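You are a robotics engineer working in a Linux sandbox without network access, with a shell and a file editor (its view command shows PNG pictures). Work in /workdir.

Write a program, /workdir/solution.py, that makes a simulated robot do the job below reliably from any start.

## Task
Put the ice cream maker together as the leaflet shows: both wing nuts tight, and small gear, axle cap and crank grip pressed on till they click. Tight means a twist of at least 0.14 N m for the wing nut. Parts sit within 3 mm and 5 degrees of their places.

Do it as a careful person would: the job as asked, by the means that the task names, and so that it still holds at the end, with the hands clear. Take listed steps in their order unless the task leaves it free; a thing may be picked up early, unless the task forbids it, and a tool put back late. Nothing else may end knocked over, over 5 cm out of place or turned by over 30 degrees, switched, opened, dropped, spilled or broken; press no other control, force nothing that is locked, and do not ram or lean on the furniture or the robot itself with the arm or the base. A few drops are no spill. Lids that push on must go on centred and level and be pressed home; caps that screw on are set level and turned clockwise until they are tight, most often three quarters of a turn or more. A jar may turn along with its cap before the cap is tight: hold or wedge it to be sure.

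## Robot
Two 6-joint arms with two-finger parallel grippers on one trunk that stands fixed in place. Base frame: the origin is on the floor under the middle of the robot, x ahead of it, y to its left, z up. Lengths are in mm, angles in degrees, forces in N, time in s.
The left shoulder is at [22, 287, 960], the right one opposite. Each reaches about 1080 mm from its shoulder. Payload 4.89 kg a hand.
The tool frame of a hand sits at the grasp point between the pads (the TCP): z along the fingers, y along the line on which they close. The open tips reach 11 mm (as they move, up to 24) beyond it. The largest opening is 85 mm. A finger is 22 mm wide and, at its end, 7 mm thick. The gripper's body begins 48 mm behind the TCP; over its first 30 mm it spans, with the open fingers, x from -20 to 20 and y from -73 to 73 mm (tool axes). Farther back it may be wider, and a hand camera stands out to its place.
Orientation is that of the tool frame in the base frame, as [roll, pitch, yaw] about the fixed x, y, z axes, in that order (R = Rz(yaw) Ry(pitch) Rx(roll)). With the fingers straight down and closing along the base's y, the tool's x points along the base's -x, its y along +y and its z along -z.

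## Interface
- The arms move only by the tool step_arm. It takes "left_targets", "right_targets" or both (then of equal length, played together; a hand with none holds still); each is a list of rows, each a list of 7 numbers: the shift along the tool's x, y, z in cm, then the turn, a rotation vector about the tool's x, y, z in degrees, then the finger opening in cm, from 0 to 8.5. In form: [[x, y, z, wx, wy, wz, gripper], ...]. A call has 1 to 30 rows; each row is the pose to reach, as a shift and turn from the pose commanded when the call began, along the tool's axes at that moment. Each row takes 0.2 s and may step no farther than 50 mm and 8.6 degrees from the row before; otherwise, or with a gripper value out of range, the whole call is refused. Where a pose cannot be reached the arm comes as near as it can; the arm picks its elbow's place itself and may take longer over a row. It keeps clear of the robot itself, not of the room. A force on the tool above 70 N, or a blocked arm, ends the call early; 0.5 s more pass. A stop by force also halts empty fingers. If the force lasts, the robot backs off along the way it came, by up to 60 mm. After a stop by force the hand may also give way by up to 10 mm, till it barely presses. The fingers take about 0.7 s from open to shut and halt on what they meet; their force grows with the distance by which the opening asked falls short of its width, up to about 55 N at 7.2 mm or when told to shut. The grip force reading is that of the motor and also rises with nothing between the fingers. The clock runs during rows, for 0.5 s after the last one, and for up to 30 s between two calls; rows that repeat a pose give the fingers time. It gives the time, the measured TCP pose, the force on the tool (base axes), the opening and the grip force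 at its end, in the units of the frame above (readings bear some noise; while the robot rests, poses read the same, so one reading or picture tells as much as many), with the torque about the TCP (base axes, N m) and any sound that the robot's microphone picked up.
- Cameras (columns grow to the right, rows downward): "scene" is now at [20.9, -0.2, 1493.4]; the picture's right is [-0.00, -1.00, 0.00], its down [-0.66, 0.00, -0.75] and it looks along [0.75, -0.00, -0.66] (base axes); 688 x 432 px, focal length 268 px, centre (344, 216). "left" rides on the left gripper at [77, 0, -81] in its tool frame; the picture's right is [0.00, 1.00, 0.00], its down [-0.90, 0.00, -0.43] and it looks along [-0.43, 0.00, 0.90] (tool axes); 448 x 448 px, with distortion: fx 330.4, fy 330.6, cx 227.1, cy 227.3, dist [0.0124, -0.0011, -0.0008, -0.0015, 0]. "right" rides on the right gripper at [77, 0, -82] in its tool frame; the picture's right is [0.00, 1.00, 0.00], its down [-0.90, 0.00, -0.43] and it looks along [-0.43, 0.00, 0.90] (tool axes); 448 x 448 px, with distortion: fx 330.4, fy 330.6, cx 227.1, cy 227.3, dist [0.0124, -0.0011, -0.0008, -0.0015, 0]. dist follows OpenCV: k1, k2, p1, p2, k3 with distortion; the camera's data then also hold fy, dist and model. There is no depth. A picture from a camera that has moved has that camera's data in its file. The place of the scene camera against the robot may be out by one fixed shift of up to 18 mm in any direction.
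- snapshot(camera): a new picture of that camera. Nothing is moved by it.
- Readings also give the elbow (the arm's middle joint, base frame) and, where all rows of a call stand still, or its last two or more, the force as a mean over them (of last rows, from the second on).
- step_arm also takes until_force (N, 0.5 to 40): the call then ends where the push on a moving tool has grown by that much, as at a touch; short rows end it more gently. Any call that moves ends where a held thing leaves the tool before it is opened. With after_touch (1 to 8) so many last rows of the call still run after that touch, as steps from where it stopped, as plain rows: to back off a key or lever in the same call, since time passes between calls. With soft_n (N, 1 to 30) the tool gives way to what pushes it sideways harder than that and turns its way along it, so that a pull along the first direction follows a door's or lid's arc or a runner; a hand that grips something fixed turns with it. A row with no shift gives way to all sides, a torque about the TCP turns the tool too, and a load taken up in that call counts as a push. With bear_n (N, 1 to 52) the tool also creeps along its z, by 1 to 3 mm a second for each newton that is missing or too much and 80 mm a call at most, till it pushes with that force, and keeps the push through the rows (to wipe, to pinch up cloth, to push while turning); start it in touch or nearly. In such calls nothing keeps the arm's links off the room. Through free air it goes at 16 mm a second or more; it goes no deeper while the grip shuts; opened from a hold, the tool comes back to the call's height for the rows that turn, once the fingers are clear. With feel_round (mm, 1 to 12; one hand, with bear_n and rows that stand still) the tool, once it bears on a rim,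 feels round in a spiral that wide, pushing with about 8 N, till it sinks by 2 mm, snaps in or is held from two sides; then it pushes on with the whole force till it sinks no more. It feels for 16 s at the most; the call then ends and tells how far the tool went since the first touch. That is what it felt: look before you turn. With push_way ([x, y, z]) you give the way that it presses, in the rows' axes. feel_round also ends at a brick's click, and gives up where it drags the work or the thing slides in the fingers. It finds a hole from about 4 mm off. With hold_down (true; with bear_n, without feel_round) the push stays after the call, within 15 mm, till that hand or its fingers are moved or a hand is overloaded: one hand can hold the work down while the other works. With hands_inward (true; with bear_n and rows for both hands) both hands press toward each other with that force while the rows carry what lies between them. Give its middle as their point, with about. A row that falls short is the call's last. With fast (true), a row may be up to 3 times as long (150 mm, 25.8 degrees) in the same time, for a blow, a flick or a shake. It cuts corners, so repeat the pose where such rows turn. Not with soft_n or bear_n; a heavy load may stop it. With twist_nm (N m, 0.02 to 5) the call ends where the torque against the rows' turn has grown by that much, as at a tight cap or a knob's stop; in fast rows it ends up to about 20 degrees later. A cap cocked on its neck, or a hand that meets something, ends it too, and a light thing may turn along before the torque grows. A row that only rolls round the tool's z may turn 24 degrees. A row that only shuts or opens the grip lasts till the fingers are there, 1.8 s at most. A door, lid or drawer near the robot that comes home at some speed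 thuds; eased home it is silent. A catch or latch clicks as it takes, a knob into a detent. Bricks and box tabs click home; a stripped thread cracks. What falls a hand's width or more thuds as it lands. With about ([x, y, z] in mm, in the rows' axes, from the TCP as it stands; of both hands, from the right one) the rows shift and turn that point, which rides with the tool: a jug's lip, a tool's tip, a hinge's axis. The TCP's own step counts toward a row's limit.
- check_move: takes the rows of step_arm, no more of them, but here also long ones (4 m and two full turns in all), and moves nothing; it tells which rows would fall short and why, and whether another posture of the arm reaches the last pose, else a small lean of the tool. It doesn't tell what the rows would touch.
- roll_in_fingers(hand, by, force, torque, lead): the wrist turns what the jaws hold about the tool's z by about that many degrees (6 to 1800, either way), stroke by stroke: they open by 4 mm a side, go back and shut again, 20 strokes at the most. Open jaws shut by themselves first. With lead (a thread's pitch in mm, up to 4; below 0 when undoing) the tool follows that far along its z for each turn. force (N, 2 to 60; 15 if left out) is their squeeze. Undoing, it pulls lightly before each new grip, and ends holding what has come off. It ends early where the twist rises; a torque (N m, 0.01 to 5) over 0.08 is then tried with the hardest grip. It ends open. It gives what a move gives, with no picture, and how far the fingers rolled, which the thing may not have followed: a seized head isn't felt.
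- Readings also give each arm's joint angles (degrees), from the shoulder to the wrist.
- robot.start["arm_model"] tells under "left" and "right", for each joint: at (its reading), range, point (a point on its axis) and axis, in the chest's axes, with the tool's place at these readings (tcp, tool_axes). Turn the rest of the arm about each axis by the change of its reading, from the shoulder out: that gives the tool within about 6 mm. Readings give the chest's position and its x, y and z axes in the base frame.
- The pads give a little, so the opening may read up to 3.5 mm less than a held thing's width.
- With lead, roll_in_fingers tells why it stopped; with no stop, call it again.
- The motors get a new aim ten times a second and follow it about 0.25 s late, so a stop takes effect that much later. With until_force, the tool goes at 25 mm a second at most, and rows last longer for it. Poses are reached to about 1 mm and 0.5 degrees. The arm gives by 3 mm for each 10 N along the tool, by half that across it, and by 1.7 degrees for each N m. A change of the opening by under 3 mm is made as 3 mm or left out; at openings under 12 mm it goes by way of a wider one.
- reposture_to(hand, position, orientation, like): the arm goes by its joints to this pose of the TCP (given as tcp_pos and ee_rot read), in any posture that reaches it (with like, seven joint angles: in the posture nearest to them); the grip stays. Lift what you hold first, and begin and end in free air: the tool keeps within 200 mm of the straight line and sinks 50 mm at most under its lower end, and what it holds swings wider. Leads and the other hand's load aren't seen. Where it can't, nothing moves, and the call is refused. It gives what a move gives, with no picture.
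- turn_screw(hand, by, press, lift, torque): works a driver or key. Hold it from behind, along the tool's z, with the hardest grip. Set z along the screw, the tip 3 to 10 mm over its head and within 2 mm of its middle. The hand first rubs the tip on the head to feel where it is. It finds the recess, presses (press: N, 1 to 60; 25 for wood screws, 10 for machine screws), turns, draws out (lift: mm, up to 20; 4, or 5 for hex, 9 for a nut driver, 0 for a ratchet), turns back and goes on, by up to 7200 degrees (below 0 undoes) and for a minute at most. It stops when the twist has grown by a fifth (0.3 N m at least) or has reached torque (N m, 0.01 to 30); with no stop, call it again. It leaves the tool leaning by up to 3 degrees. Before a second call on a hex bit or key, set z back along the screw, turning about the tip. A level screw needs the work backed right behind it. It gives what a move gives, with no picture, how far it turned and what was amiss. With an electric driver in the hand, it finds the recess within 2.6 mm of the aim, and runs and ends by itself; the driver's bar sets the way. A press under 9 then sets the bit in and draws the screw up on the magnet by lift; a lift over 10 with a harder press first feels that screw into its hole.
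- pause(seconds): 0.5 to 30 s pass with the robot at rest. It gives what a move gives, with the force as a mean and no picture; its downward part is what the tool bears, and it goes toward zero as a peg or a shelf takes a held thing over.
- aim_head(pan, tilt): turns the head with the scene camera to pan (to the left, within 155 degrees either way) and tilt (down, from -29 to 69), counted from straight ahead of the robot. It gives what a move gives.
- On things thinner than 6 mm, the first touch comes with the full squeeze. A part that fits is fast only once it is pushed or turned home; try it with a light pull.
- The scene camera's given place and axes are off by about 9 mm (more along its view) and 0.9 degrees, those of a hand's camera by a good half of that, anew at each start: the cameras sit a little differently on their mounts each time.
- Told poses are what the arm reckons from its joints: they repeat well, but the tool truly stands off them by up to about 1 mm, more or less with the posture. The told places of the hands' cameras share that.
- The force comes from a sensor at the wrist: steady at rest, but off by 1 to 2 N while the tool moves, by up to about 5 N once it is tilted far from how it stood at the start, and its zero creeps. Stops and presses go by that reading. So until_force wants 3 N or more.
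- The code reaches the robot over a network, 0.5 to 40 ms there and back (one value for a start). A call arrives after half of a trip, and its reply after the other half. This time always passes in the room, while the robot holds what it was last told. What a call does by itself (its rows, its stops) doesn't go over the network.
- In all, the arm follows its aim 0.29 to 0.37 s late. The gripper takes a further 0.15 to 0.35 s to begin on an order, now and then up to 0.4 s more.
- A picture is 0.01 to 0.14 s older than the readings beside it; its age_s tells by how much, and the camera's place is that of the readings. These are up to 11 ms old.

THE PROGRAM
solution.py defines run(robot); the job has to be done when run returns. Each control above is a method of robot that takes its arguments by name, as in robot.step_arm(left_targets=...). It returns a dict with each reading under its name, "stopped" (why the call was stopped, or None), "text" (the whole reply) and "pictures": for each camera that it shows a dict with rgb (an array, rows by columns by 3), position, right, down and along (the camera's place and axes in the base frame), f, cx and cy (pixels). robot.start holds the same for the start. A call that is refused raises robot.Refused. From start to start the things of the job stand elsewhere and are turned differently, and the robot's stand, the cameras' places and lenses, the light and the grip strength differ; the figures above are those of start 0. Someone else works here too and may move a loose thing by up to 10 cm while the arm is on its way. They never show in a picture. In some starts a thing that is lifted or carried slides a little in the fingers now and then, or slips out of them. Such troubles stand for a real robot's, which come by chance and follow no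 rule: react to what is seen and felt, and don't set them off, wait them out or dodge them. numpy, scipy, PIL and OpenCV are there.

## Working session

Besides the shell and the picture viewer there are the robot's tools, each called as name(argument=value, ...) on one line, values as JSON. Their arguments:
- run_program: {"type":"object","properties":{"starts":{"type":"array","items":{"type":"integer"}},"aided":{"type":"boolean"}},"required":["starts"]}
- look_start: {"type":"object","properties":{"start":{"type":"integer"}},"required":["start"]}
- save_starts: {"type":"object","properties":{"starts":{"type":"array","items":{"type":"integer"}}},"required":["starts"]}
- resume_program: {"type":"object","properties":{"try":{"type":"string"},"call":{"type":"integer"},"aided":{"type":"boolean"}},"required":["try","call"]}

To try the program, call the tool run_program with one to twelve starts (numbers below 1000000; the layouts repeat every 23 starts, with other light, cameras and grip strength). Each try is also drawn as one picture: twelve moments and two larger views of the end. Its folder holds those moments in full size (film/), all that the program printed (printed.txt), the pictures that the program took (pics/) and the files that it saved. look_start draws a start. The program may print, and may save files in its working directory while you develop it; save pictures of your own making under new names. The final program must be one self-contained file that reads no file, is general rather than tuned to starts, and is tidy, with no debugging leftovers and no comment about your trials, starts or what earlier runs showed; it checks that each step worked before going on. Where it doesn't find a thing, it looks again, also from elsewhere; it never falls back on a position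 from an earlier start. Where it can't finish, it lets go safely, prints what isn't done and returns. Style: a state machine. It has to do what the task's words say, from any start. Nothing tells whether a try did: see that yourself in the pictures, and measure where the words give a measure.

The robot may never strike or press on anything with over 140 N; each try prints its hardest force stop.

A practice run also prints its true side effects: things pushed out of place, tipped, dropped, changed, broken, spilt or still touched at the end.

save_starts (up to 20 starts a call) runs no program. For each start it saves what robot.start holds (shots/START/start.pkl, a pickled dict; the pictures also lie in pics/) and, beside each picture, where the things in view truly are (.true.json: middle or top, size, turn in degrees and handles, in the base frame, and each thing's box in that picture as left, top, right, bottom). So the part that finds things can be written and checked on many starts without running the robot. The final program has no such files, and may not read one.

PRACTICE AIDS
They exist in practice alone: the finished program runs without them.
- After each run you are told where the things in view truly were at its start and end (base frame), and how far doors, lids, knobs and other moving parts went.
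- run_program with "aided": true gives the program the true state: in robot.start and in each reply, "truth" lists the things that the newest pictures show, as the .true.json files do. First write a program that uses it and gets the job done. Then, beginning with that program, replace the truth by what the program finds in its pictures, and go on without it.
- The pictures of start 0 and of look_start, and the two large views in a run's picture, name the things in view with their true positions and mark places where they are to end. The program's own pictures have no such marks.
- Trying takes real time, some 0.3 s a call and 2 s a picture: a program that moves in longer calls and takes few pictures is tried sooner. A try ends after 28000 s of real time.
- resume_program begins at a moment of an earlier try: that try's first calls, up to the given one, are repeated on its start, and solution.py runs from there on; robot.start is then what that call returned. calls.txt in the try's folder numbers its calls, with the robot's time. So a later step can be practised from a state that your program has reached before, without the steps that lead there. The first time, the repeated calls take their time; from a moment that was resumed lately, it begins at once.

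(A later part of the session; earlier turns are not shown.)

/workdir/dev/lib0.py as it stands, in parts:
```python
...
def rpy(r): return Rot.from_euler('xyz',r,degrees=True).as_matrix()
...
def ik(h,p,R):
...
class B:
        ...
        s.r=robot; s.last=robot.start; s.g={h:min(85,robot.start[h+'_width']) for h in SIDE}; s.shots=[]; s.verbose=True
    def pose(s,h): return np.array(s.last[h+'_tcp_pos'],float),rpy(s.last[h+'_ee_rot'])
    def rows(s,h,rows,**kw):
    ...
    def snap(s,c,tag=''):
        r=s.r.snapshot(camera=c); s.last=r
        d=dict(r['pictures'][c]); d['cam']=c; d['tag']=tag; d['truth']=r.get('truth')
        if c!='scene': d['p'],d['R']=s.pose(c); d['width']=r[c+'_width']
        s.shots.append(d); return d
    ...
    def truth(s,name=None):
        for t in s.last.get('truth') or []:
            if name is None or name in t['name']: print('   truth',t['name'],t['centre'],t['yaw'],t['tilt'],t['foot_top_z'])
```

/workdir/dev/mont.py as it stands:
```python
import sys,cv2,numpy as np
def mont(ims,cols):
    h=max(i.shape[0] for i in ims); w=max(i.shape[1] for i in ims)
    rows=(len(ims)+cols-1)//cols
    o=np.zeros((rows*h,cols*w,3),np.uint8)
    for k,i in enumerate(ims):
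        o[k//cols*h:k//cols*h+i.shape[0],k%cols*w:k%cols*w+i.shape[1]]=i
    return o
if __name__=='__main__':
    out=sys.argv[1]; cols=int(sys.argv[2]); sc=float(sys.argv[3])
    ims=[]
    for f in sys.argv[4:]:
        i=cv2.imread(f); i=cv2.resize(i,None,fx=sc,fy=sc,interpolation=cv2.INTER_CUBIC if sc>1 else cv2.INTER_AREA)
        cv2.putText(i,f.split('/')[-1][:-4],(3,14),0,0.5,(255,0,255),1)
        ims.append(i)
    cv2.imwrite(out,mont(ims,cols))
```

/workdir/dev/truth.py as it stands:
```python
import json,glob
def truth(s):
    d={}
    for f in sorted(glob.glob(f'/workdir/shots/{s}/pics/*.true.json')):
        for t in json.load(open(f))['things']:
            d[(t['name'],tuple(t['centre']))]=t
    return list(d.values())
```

```bash
cd /workdir; sed -i 's/r=s.r.snapshot(camera=c); s.last=r/r=s.r.snapshot(camera=c); s.last["truth"]=r.get("truth")/' dev/lib0.py solution.py
```

```text
(no output)
```

run_program(starts=[4], aided=true)

```text
start 4: the program crashed; ended at 7 s after 4 calls; force stops 0; side effects: none; picture: runs/005_start4/film.png
truly, at the start (base frame, mm): cream can middle [837.0, 172.0, 798.0], turned 26.0 degrees; dasher middle [725.0, 170.0, 820.0], turned -90.0 degrees; can cover middle [870.0, 290.0, 770.0], turned -90.0 degrees; gear bridge middle [861.0, -230.0, 786.0], turned -90.0 degrees; flanged bush middle [791.0, 411.0, 767.0], turned 78.0 degrees; crank wheel middle [715.0, -180.0, 774.0], turned -90.0 degrees; wing nut middle [728.0, 88.0, 766.0], turned -145.0 degrees; wing nut middle [644.0, 173.0, 768.0], turned -49.0 degrees; small gear middle [833.0, -382.0, 764.0], turned -162.0 degrees; axle cap middle [680.0, -285.0, 767.0], turned -90.0 degrees; crank grip middle [700.0, -329.0, 770.0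], turned 176.0 degrees; ice cream maker tub middle [840.0, 0.0, 824.0], turned -90.0 degrees; ice cream maker work board middle [790.0, 0.0, 774.0], turned -90.0 degrees
truly, at the end (base frame, mm): cream can middle [837.0, 172.0, 798.0], turned 26.0 degrees; dasher middle [725.0, 170.0, 820.0], turned -90.0 degrees; can cover middle [870.0, 290.0, 770.0], turned -90.0 degrees; gear bridge middle [861.0, -230.0, 786.0], turned -90.0 degrees; crank wheel middle [715.0, -180.0, 774.0], turned -90.0 degrees; wing nut middle [728.0, 88.0, 766.0], turned -145.0 degrees; wing nut middle [644.0, 173.0, 768.0], turned -49.0 degrees; small gear middle [833.0, -382.0, 764.0], turned -162.0 degrees; axle cap middle [680.0, -285.0, 767.0], turned -90.0 degrees; crank grip middle [700.0, -329.0, 770.0], turned 176.0 degrees; ice cream maker tub middle [840.0, 0.0, 824.0], turned -90.0 degrees; ice cream maker work board middle [790.0, 0.0, 774.0], turned -90.0 degrees; ice cream maker leaflet middle [1117.0, -5.0, 883.0], turned -105.0 degrees
Traceback (most recent call last):
  File "solution.py", line 90, in run
    b.look(h,[840,0,850],d,az,zen,roll,'tub',930)
    ~~~~~~^^^^^^^^^^^^^^^^^^^^^^^^^^^^^^^^^^^^^^^
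  File "solution.py", line 79, in look
    s.move(h,p,R,settle=4,tag=tag); return s.snap(h,tag)
                                           ~~~~~~^^^^^^^
  File "solution.py", line 71, in snap
    if c!='scene': d['p'],d['R']=s.pose(c); d['width']=r[c+'_width']
                                                       ~^^^^^^^^^^^^
KeyError: 'left_width'
```

```bash
cd /workdir; ls runs/*; cat runs/005*/printed.txt
```

```text
runs/003_start0:
calls.txt
film
film.png
pics
printed.txt
solution.py

runs/004_start4:
calls.txt
film
film.png
pics
printed.txt
solution.py

runs/005_start4:
calls.txt
film
film.png
pics
printed.txt
solution.py
Traceback (most recent call last):
  File "solution.py", line 90, in run
    b.look(h,[840,0,850],d,az,zen,roll,'tub',930)
    ~~~~~~^^^^^^^^^^^^^^^^^^^^^^^^^^^^^^^^^^^^^^^
  File "solution.py", line 79, in look
    s.move(h,p,R,settle=4,tag=tag); return s.snap(h,tag)
                                           ~~~~~~^^^^^^^
  File "solution.py", line 71, in snap
    if c!='scene': d['p'],d['R']=s.pose(c); d['width']=r[c+'_width']
                                                       ~^^^^^^^^^^^^
KeyError: 'left_width'
```

```bash
cd /workdir; sed -i "s/d\['width'\]=r\[c+'_width'\]/d['width']=s.last[c+'_width']/" dev/lib0.py solution.py
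cat > dev/mock.py <<'E'
"""Kinematics-only stand-in for dry runs."""
import sys,pickle,copy,runpy,os,numpy as np
sys.path.insert(0,'/workdir/dev')
from scipy.spatial.transform import Rotation as Rot
from lib0 import ik,rpy
from truth import truth
class Mock:
    class Refused(Exception): pass
    def __init__(s,n):
        s.start=pickle.load(open(f'/workdir/shots/{n}/start.pkl','rb')); s.start['truth']=truth(n); s.st=dict(s.start); s.n=0
    def reply(s): s.n+=1; r=dict(s.st); r['pictures']={}; return r
    def step_arm(s,left_targets=None,right_targets=None,**kw):
        for h,rows in (('left',left_targets),('right',right_targets)):
            if rows is None: continue
            assert 1<=len(rows)<=30
            p0=np.array(s.st[h+'_tcp_pos']); R0=rpy(s.st[h+'_ee_rot']); pp,RR=p0,R0
            for r in rows:
                p=p0+R0@np.array(r[:3])*10; R=R0@Rot.from_rotvec(r[3:6],degrees=True).as_matrix()
                w=Rot.from_matrix(RR.T@R).as_rotvec(degrees=True)
                assert np.linalg.norm(p-pp)<=50.01 and (np.linalg.norm(w)<=8.6 or (np.hypot(*w[:2])<1e-3 and abs(w[2])<=24)) and 0<=r[6]<=8.5,(r,w)
                q=ik(h,p,R)
                if q is None or abs(q[5])>175: print('MOCK unreachable',h,p.round(),q)
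                pp,RR=p,R
            s.st[h+'_tcp_pos']=list(p.round(1).tolist()); s.st[h+'_ee_rot']=Rot.from_matrix(R).as_euler('xyz',degrees=True).round(1).tolist(); s.st[h+'_width']=r[6]*10
            s.st['time']=round(s.st['time']+.2*len(rows)+.5,1)
        return s.reply()
    def snapshot(s,camera): s.n+=1; return {'stopped':None,'text':'','pictures':{camera:s.start['pictures'][camera]},'truth':s.start['truth']}
    def __getattr__(s,k): return lambda **kw: s.reply()
if __name__=='__main__':
    m=Mock(int(sys.argv[1])); os.makedirs('/tmp/mock',exist_ok=True); os.chdir('/tmp/mock')
    runpy.run_path('/workdir/solution.py')['run'](m); print('calls',m.n,'time',m.st['time'])
E
python3 dev/mock.py 4
```

```text
[232.0] grip right p[620.0, -200.0, 1000.0] r[180.0, 0.0, 180.0] F[0.0, 0.0, 0.0] T[0.0, 0.0, 0.0] w85.0 gf0.1 el96.8 stop:None 
[232.9] grip right p[620.0, -200.0, 1000.0] r[180.0, 0.0, 180.0] F[0.0, 0.0, 0.0] T[0.0, 0.0, 0.0] w40.0 gf0.1 el96.8 stop:None 
[233.8] grip right p[620.0, -200.0, 1000.0] r[180.0, 0.0, 180.0] F[0.0, 0.0, 0.0] T[0.0, 0.0, 0.0] w14.0 gf0.1 el96.8 stop:None 
[234.7] grip right p[620.0, -200.0, 1000.0] r[180.0, 0.0, 180.0] F[0.0, 0.0, 0.0] T[0.0, 0.0, 0.0] w0.0 gf0.1 el96.8 stop:None 
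[239.1] grip right p[620.0, -200.0, 1000.0] r[180.0, 0.0, -90.0] F[0.0, 0.0, 0.0] T[0.0, 0.0, 0.0] w0.0 gf0.1 el96.8 stop:None 
[240.0] grip right p[620.0, -200.0, 1000.0] r[180.0, 0.0, -90.0] F[0.0, 0.0, 0.0] T[0.0, 0.0, 0.0] w30.0 gf0.1 el96.8 stop:None 
[240.9] grip right p[620.0, -200.0, 1000.0] r[180.0, 0.0, -90.0] F[0.0, 0.0, 0.0] T[0.0, 0.0, 0.0] w85.0 gf0.1 el96.8 stop:None 
calls 156 time 240.9
```

run_program(starts=[4], aided=true)

```text
start 4: the program ran to its end; ended at 257 s after 156 calls; force stops 0; side effects: none; picture: runs/006_start4/film.png
truly, at the start (base frame, mm): cream can middle [837.0, 172.0, 798.0], turned 26.0 degrees; dasher middle [725.0, 170.0, 820.0], turned -90.0 degrees; can cover middle [870.0, 290.0, 770.0], turned -90.0 degrees; gear bridge middle [861.0, -230.0, 786.0], turned -90.0 degrees; flanged bush middle [791.0, 411.0, 767.0], turned 78.0 degrees; crank wheel middle [715.0, -180.0, 774.0], turned -90.0 degrees; wing nut middle [728.0, 88.0, 766.0], turned -145.0 degrees; wing nut middle [644.0, 173.0, 768.0], turned -49.0 degrees; small gear middle [833.0, -382.0, 764.0], turned -162.0 degrees; axle cap middle [680.0, -285.0, 767.0], turned -90.0 degrees; crank grip middle [700.0, -329.0, 770.0], turned 176.0 degrees; ice cream maker tub middle [840.0, 0.0, 824.0], turned -90.0 degrees; ice cream maker work board middle [790.0, 0.0, 774.0], turned -90.0 degrees
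truly, at the end (base frame, mm): cream can middle [837.0, 172.0, 798.0], turned 26.0 degrees; dasher middle [725.0, 171.0, 820.0], turned -90.0 degrees; can cover middle [870.0, 290.0, 770.0], turned -90.0 degrees; gear bridge middle [862.0, -230.0, 786.0], turned -90.0 degrees; flanged bush middle [791.0, 411.0, 767.0], turned 78.0 degrees; crank wheel middle [715.0, -180.0, 774.0], turned -90.0 degrees; wing nut middle [726.0, 87.0, 766.0], turned -145.0 degrees; wing nut middle [644.0, 173.0, 768.0], turned -49.0 degrees; small gear middle [833.0, -382.0, 764.0], turned -162.0 degrees; axle cap middle [680.0, -285.0, 767.0], turned -90.0 degrees; crank grip middle [700.0, -334.0, 770.0], turned -106.0 degrees; ice cream maker work board middle [790.0, 0.0, 774.0], turned -90.0 degrees; ice cream maker tub middle [840.0, 0.0, 824.0], turned -90.0 degrees
[243.8] grip right p[619.8, -199.9, 999.2] r[-179.8, -0.1, 180.0] F[0.6, -0.2, 0.3] T[0.03, 0.1, 0.03] w85.2 gf0.0 el93.1 stop:None 
[245.7] grip right p[619.8, -199.9, 999.2] r[-179.8, -0.1, 180.0] F[0.6, -0.1, 0.4] T[0.01, 0.1, 0.03] w40.5 gf0.0 el93.1 stop:None 
[247.3] grip right p[619.8, -199.9, 999.2] r[-179.8, -0.1, 180.0] F[0.6, -0.2, 0.3] T[0.02, 0.1, 0.03] w14.4 gf0.1 el93.1 stop:None 
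[248.7] grip right p[619.8, -199.9, 999.2] r[-179.8, -0.1, 180.0] F[0.7, -0.2, 0.2] T[0.02, 0.11, 0.04] w0.0 gf32.5 el93.1 stop:None 
[253.4] grip right p[619.7, -199.9, 999.9] r[-179.8, -0.1, -90.0] F[0.4, 0.0, 0.0] T[-0.01, 0.06, 0.02] w0.0 gf32.7 el93.2 stop:None 
[255.1] grip right p[619.7, -199.9, 999.8] r[-179.8, -0.1, -90.0] F[0.2, -0.1, 0.0] T[0.0, 0.03, 0.03] w30.0 gf0.1 el93.3 stop:None 
[257.3] grip right p[619.7, -199.9, 999.8] r[-179.8, -0.1, -90.0] F[0.3, 0.1, -0.1] T[-0.03, 0.04, 0.03] w84.9 gf0.1 el93.3 stop:None
```

```bash
cd /workdir; ls runs/006*; cat runs/006*/printed.txt
```

```text
calls.txt
film
film.png
pics
printed.txt
shots.pkl
solution.py
[243.8] grip right p[619.8, -199.9, 999.2] r[-179.8, -0.1, 180.0] F[0.6, -0.2, 0.3] T[0.03, 0.1, 0.03] w85.2 gf0.0 el93.1 stop:None 
[245.7] grip right p[619.8, -199.9, 999.2] r[-179.8, -0.1, 180.0] F[0.6, -0.1, 0.4] T[0.01, 0.1, 0.03] w40.5 gf0.0 el93.1 stop:None 
[247.3] grip right p[619.8, -199.9, 999.2] r[-179.8, -0.1, 180.0] F[0.6, -0.2, 0.3] T[0.02, 0.1, 0.03] w14.4 gf0.1 el93.1 stop:None 
[248.7] grip right p[619.8, -199.9, 999.2] r[-179.8, -0.1, 180.0] F[0.7, -0.2, 0.2] T[0.02, 0.11, 0.04] w0.0 gf32.5 el93.1 stop:None 
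[253.4] grip right p[619.7, -199.9, 999.9] r[-179.8, -0.1, -90.0] F[0.4, 0.0, 0.0] T[-0.01, 0.06, 0.02] w0.0 gf32.7 el93.2 stop:None 
[255.1] grip right p[619.7, -199.9, 999.8] r[-179.8, -0.1, -90.0] F[0.2, -0.1, 0.0] T[0.0, 0.03, 0.03] w30.0 gf0.1 el93.3 stop:None 
[257.3] grip right p[619.7, -199.9, 999.8] r[-179.8, -0.1, -90.0] F[0.3, 0.1, -0.1] T[-0.03, 0.04, 0.03] w84.9 gf0.1 el93.3 stop:None 
```

```bash
cd /workdir; cat > dev/show.py <<'E'
import sys,pickle,cv2,numpy as np
sys.path.insert(0,'/workdir/dev')
from mont import mont
def show(S,idx,cols=4,sc=1.0,crop=None,out='/workdir/dev/m.png'):
    ims=[]
    for k in idx:
        i=np.ascontiguousarray(S[k]['rgb'][::-1,::-1,::-1] if S[k]['cam']!='scene' else S[k]['rgb'][...,::-1])
        if crop: i=i[221-crop:221+crop,221-crop:221+crop]
        i=cv2.resize(i,None,fx=sc,fy=sc,interpolation=cv2.INTER_CUBIC if sc>1 else cv2.INTER_AREA)
        cv2.putText(i,f"{k} {S[k]['tag']}",(3,14),0,0.5,(255,0,255),1); ims.append(i)
    cv2.imwrite(out,mont(ims,cols))
if __name__=='__main__':
    S=pickle.load(open(sys.argv[1],'rb'))
    idx=eval(sys.argv[2]) if len(sys.argv)>2 and sys.argv[2]!='all' else range(len(S))
    show(S,idx,int(sys.argv[3]) if len(sys.argv)>3 else 4,float(sys.argv[4]) if len(sys.argv)>4 else 1,int(sys.argv[5]) if len(sys.argv)>5 else None)
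E
python3 -c "
import pickle
S=pickle.load(open('runs/006_start4/shots.pkl','rb'))
print([(k,s['tag']) for k,s in enumerate(S)])"
python3 dev/show.py runs/006_start4/shots.pkl "[0,1,2,5,8,9,10,11,12,13,15,16]" 4 1; cp dev/m.png dev/m1.png
python3 dev/show.py runs/006_start4/shots.pkl "list(range(17,25))+list(range(59,67))" 4 1
```

```text
[(0, 'tub'), (1, 'tub'), (2, 'tub'), (3, 'tub'), (4, 'tub'), (5, 'tub'), (6, 'tub'), (7, 'tub'), (8, 'can'), (9, 'can'), (10, 'can'), (11, 'dasher'), (12, 'dasher'), (13, 'dasher'), (14, 'cover'), (15, 'cover'), (16, 'cover'), (17, 'bush'), (18, 'bush'), (19, 'bush'), (20, 'bush'), (21, 'spacer'), (22, 'spacer'), (23, 'spacer'), (24, 'spacer'), (25, 'nut2'), (26, 'nut2'), (27, 'nut2'), (28, 'nut2'), (29, 'nut1'), (30, 'nut1'), (31, 'tub'), (32, 'tub'), (33, 'tub'), (34, 'tub'), (35, 'tub'), (36, 'tub'), (37, 'tub'), (38, 'tub'), (39, 'bridge'), (40, 'bridge'), (41, 'bridge'), (42, 'bridge'), (43, 'wheel'), (44, 'wheel'), (45, 'wheel'), (46, 'wheel'), (47, 'gear'), (48, 'gear'), (49, 'gear'), (50, 'gear'), (51, 'cap'), (52, 'cap'), (53, 'cap'), (54, 'cap'), (55, 'grip'), (56, 'grip'), (57, 'grip'), (58, 'grip'), (59, 'hand'), (60, 'fing'), (61, 'fing'), (62, 'fing'), (63, 'fing'), (64, 'hand'), (65, 'hand'), (66, 'hand')]
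```

View /workdir/dev/m.png

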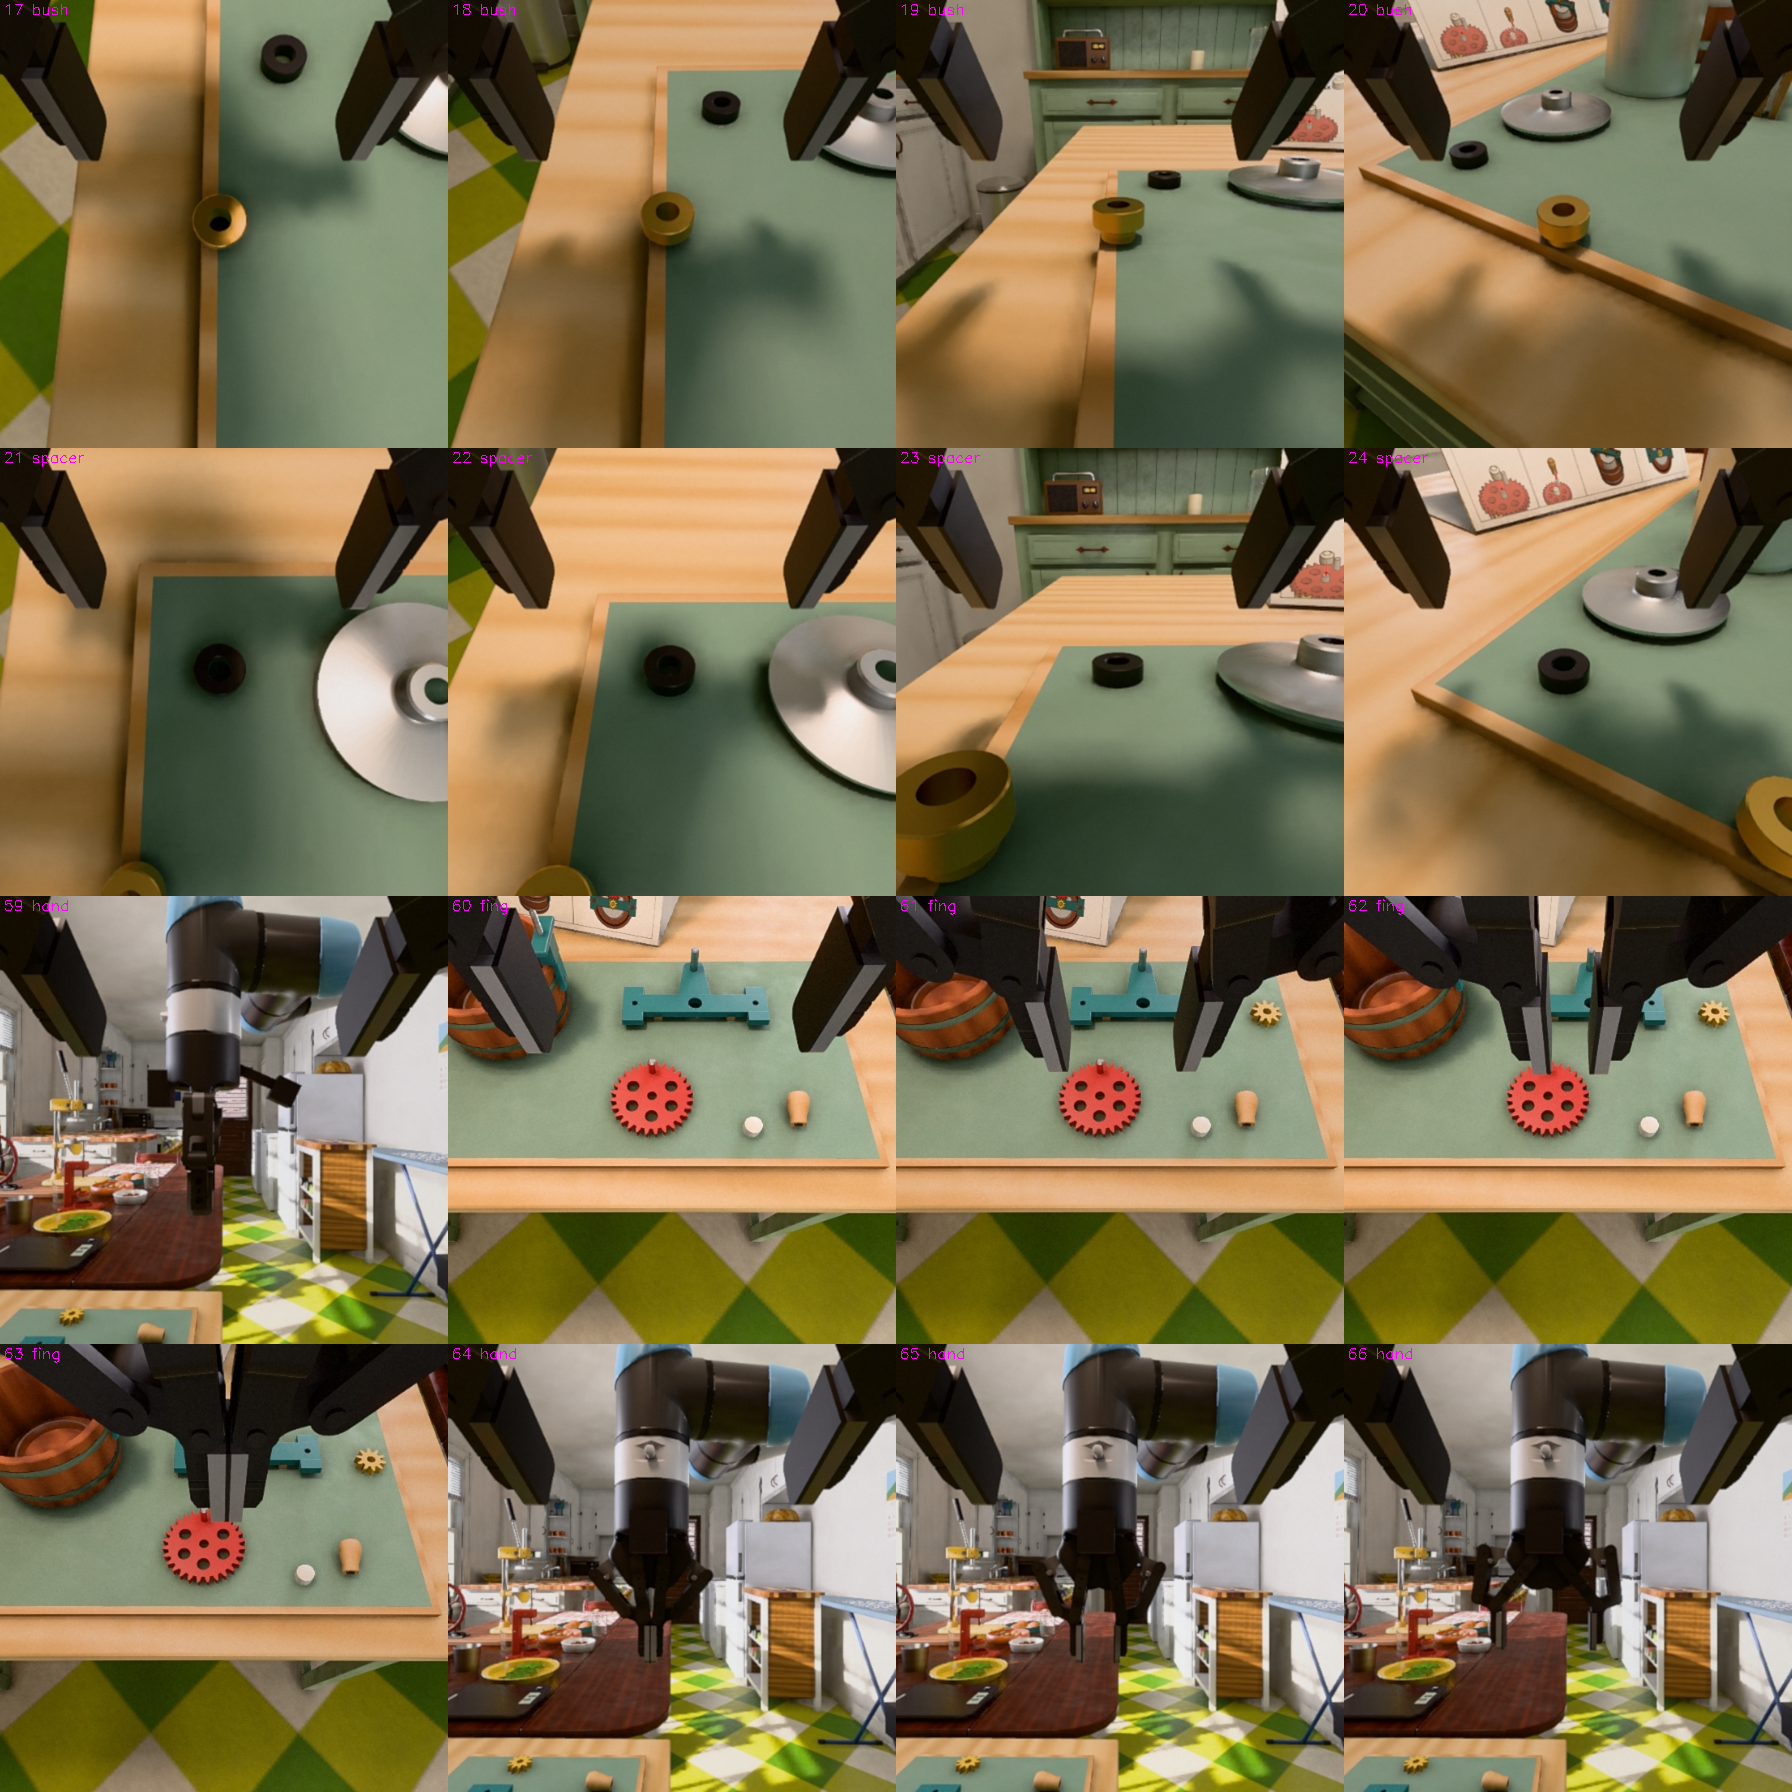

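```bash
cd /workdir; cat > dev/ba.py <<'E'
import sys,pickle,cv2,numpy as np,itertools
from scipy.spatial.transform import Rotation as Rot
from scipy.optimize import least_squares
def campose(s,d=np.zeros(6)):
    R=np.c_[s['right'],s['down'],s['along']]; U,_,Vt=np.linalg.svd(R); R=U@Vt
    return s['position']+R@d[:3],R@Rot.from_rotvec(d[3:],degrees=True).as_matrix()
def K(s): return np.array([[s['f'],0,s['cx']],[0,s['fy'],s['cy']],[0,0,1]])
def calib(S,cam,verbose=True):
    S=[s for s in S if s['cam']==cam]; sift=cv2.SIFT_create(contrastThreshold=0.02,enable_precise_upscale=True); F=[]
    for s in S:
        g=cv2.cvtColor(s['rgb'],cv2.COLOR_RGB2GRAY); k,d=sift.detectAndCompute(g,None)
        x=cv2.undistortPoints(np.array([p.pt for p in k],float)[:,None],K(s),s['dist'])[:,0]
        F.append((np.c_[x,np.ones(len(x))],d))
    M=[]; bf=cv2.BFMatcher()
    for i,j in itertools.combinations(range(len(S)),2):
        m=[a for a,b in bf.knnMatch(F[i][1],F[j][1],k=2) if a.distance<0.7*b.distance]
        if len(m)>8 and np.linalg.norm(S[i]['position']-S[j]['position'])>30: M.append((i,j,F[i][0][[a.queryIdx for a in m]],F[j][0][[a.trainIdx for a in m]]))
    def res(d):
        P=[campose(s,d) for s in S]; r=[]
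        for i,j,a,b in M:
            t=P[j][0]-P[i][0]; u=a@P[i][1].T; v=b@P[j][1].T
            n1=np.cross(t,u); n2=np.cross(t,v)
            r.append(330*(n1*v).sum(1)/np.sqrt((n1**2).sum(1)+(n2**2).sum(1)))
        return np.concatenate(r)
    d=np.zeros(6)
    for sc in (4,1.5,0.5):
        o=least_squares(res,d,loss='cauchy',f_scale=sc); d=o.x
    r=res(d)
    if verbose: print(cam,d.round(2),len(r),np.median(abs(r)).round(2),np.median(abs(res(d*0))).round(2),(np.sqrt(np.diag(np.linalg.inv(o.jac.T@o.jac)))*0.5).round(3))
    return d
if __name__=='__main__':
    S=pickle.load(open(sys.argv[1],'rb'))
    D={c:calib(S,c) for c in('left','right')}
    for c in D: calib([s for s in S if s['tag']=='tub'],c)
    pickle.dump(D,open(sys.argv[1].replace('shots','cal'),'wb'))
E
time python3 dev/ba.py runs/006_start4/shots.pkl
```

```text
left [-0.88  0.38 -3.88 -0.42  0.45 -0.12] 18151 23.52 23.67 [0.083 0.082 0.086 0.009 0.01  0.008]
right [ 1.55  0.54 -0.53  0.11  0.22  0.01] 16144 28.74 28.64 [0.044 0.054 0.084 0.007 0.006 0.01 ]
left [-0.76  0.27 -2.54 -0.43  0.43  0.01] 4499 0.16 2.25 [0.099 0.134 0.987 0.016 0.012 0.016]
right [ 1.72  0.49 -1.09  0.09  0.2  -0.  ] 3203 0.21 2.0 [0.115 0.182 0.943 0.022 0.014 0.024]
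real	0m23.782s
user	0m33.834s
sys	0m1.232s
```

View /workdir/dev/m1.png

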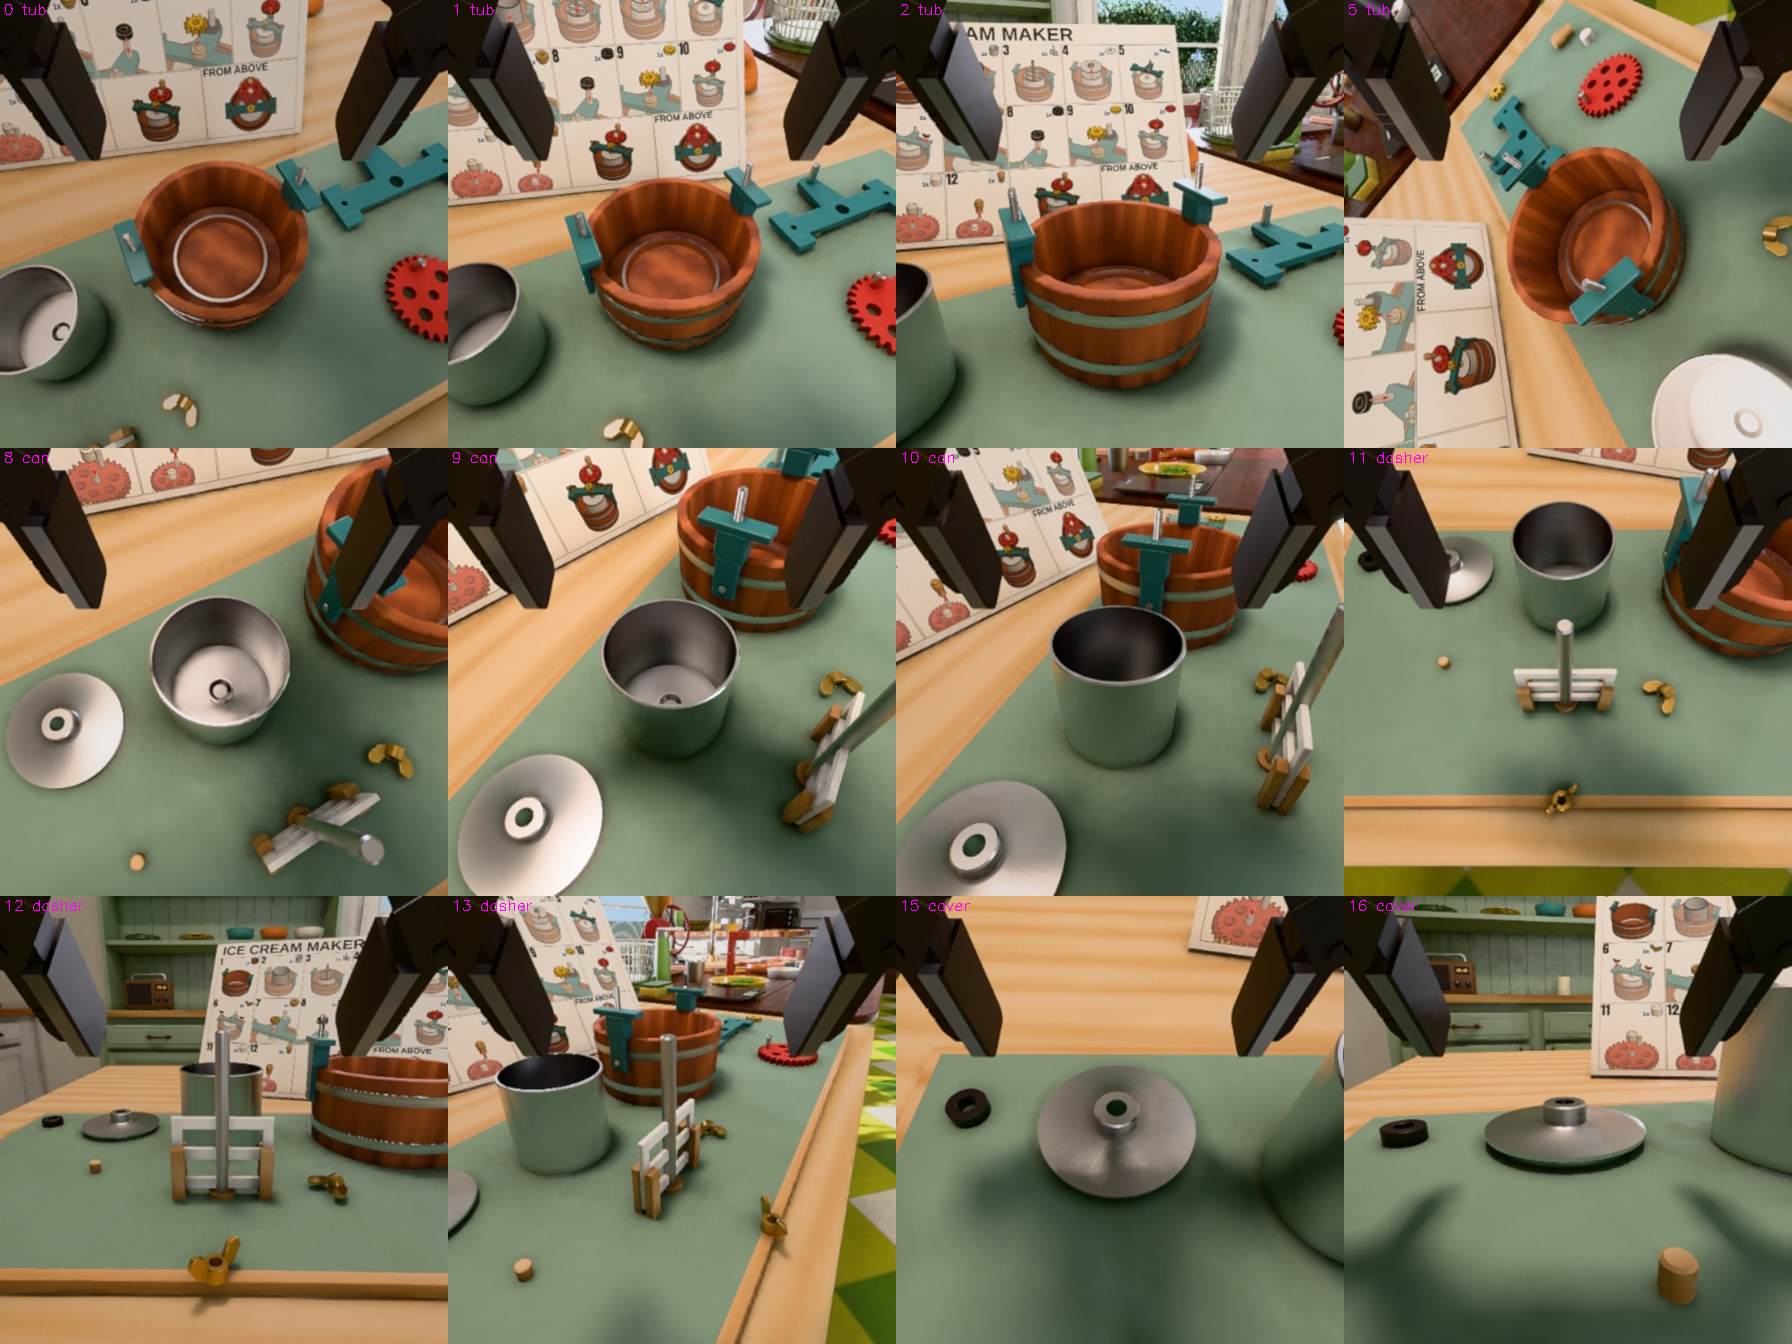

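```bash
cd /workdir; python3 dev/show.py runs/006_start4/shots.pkl "[25,26,27,28,29,30,19,23,47,49,53,54,55,56,57,58]" 4 3.5 55; cp dev/m.png dev/m1.png;  python3 dev/show.py runs/006_start4/shots.pkl "[39,41,42,43,45,12]" 3 1.9 160
```

```text
(no output)
```

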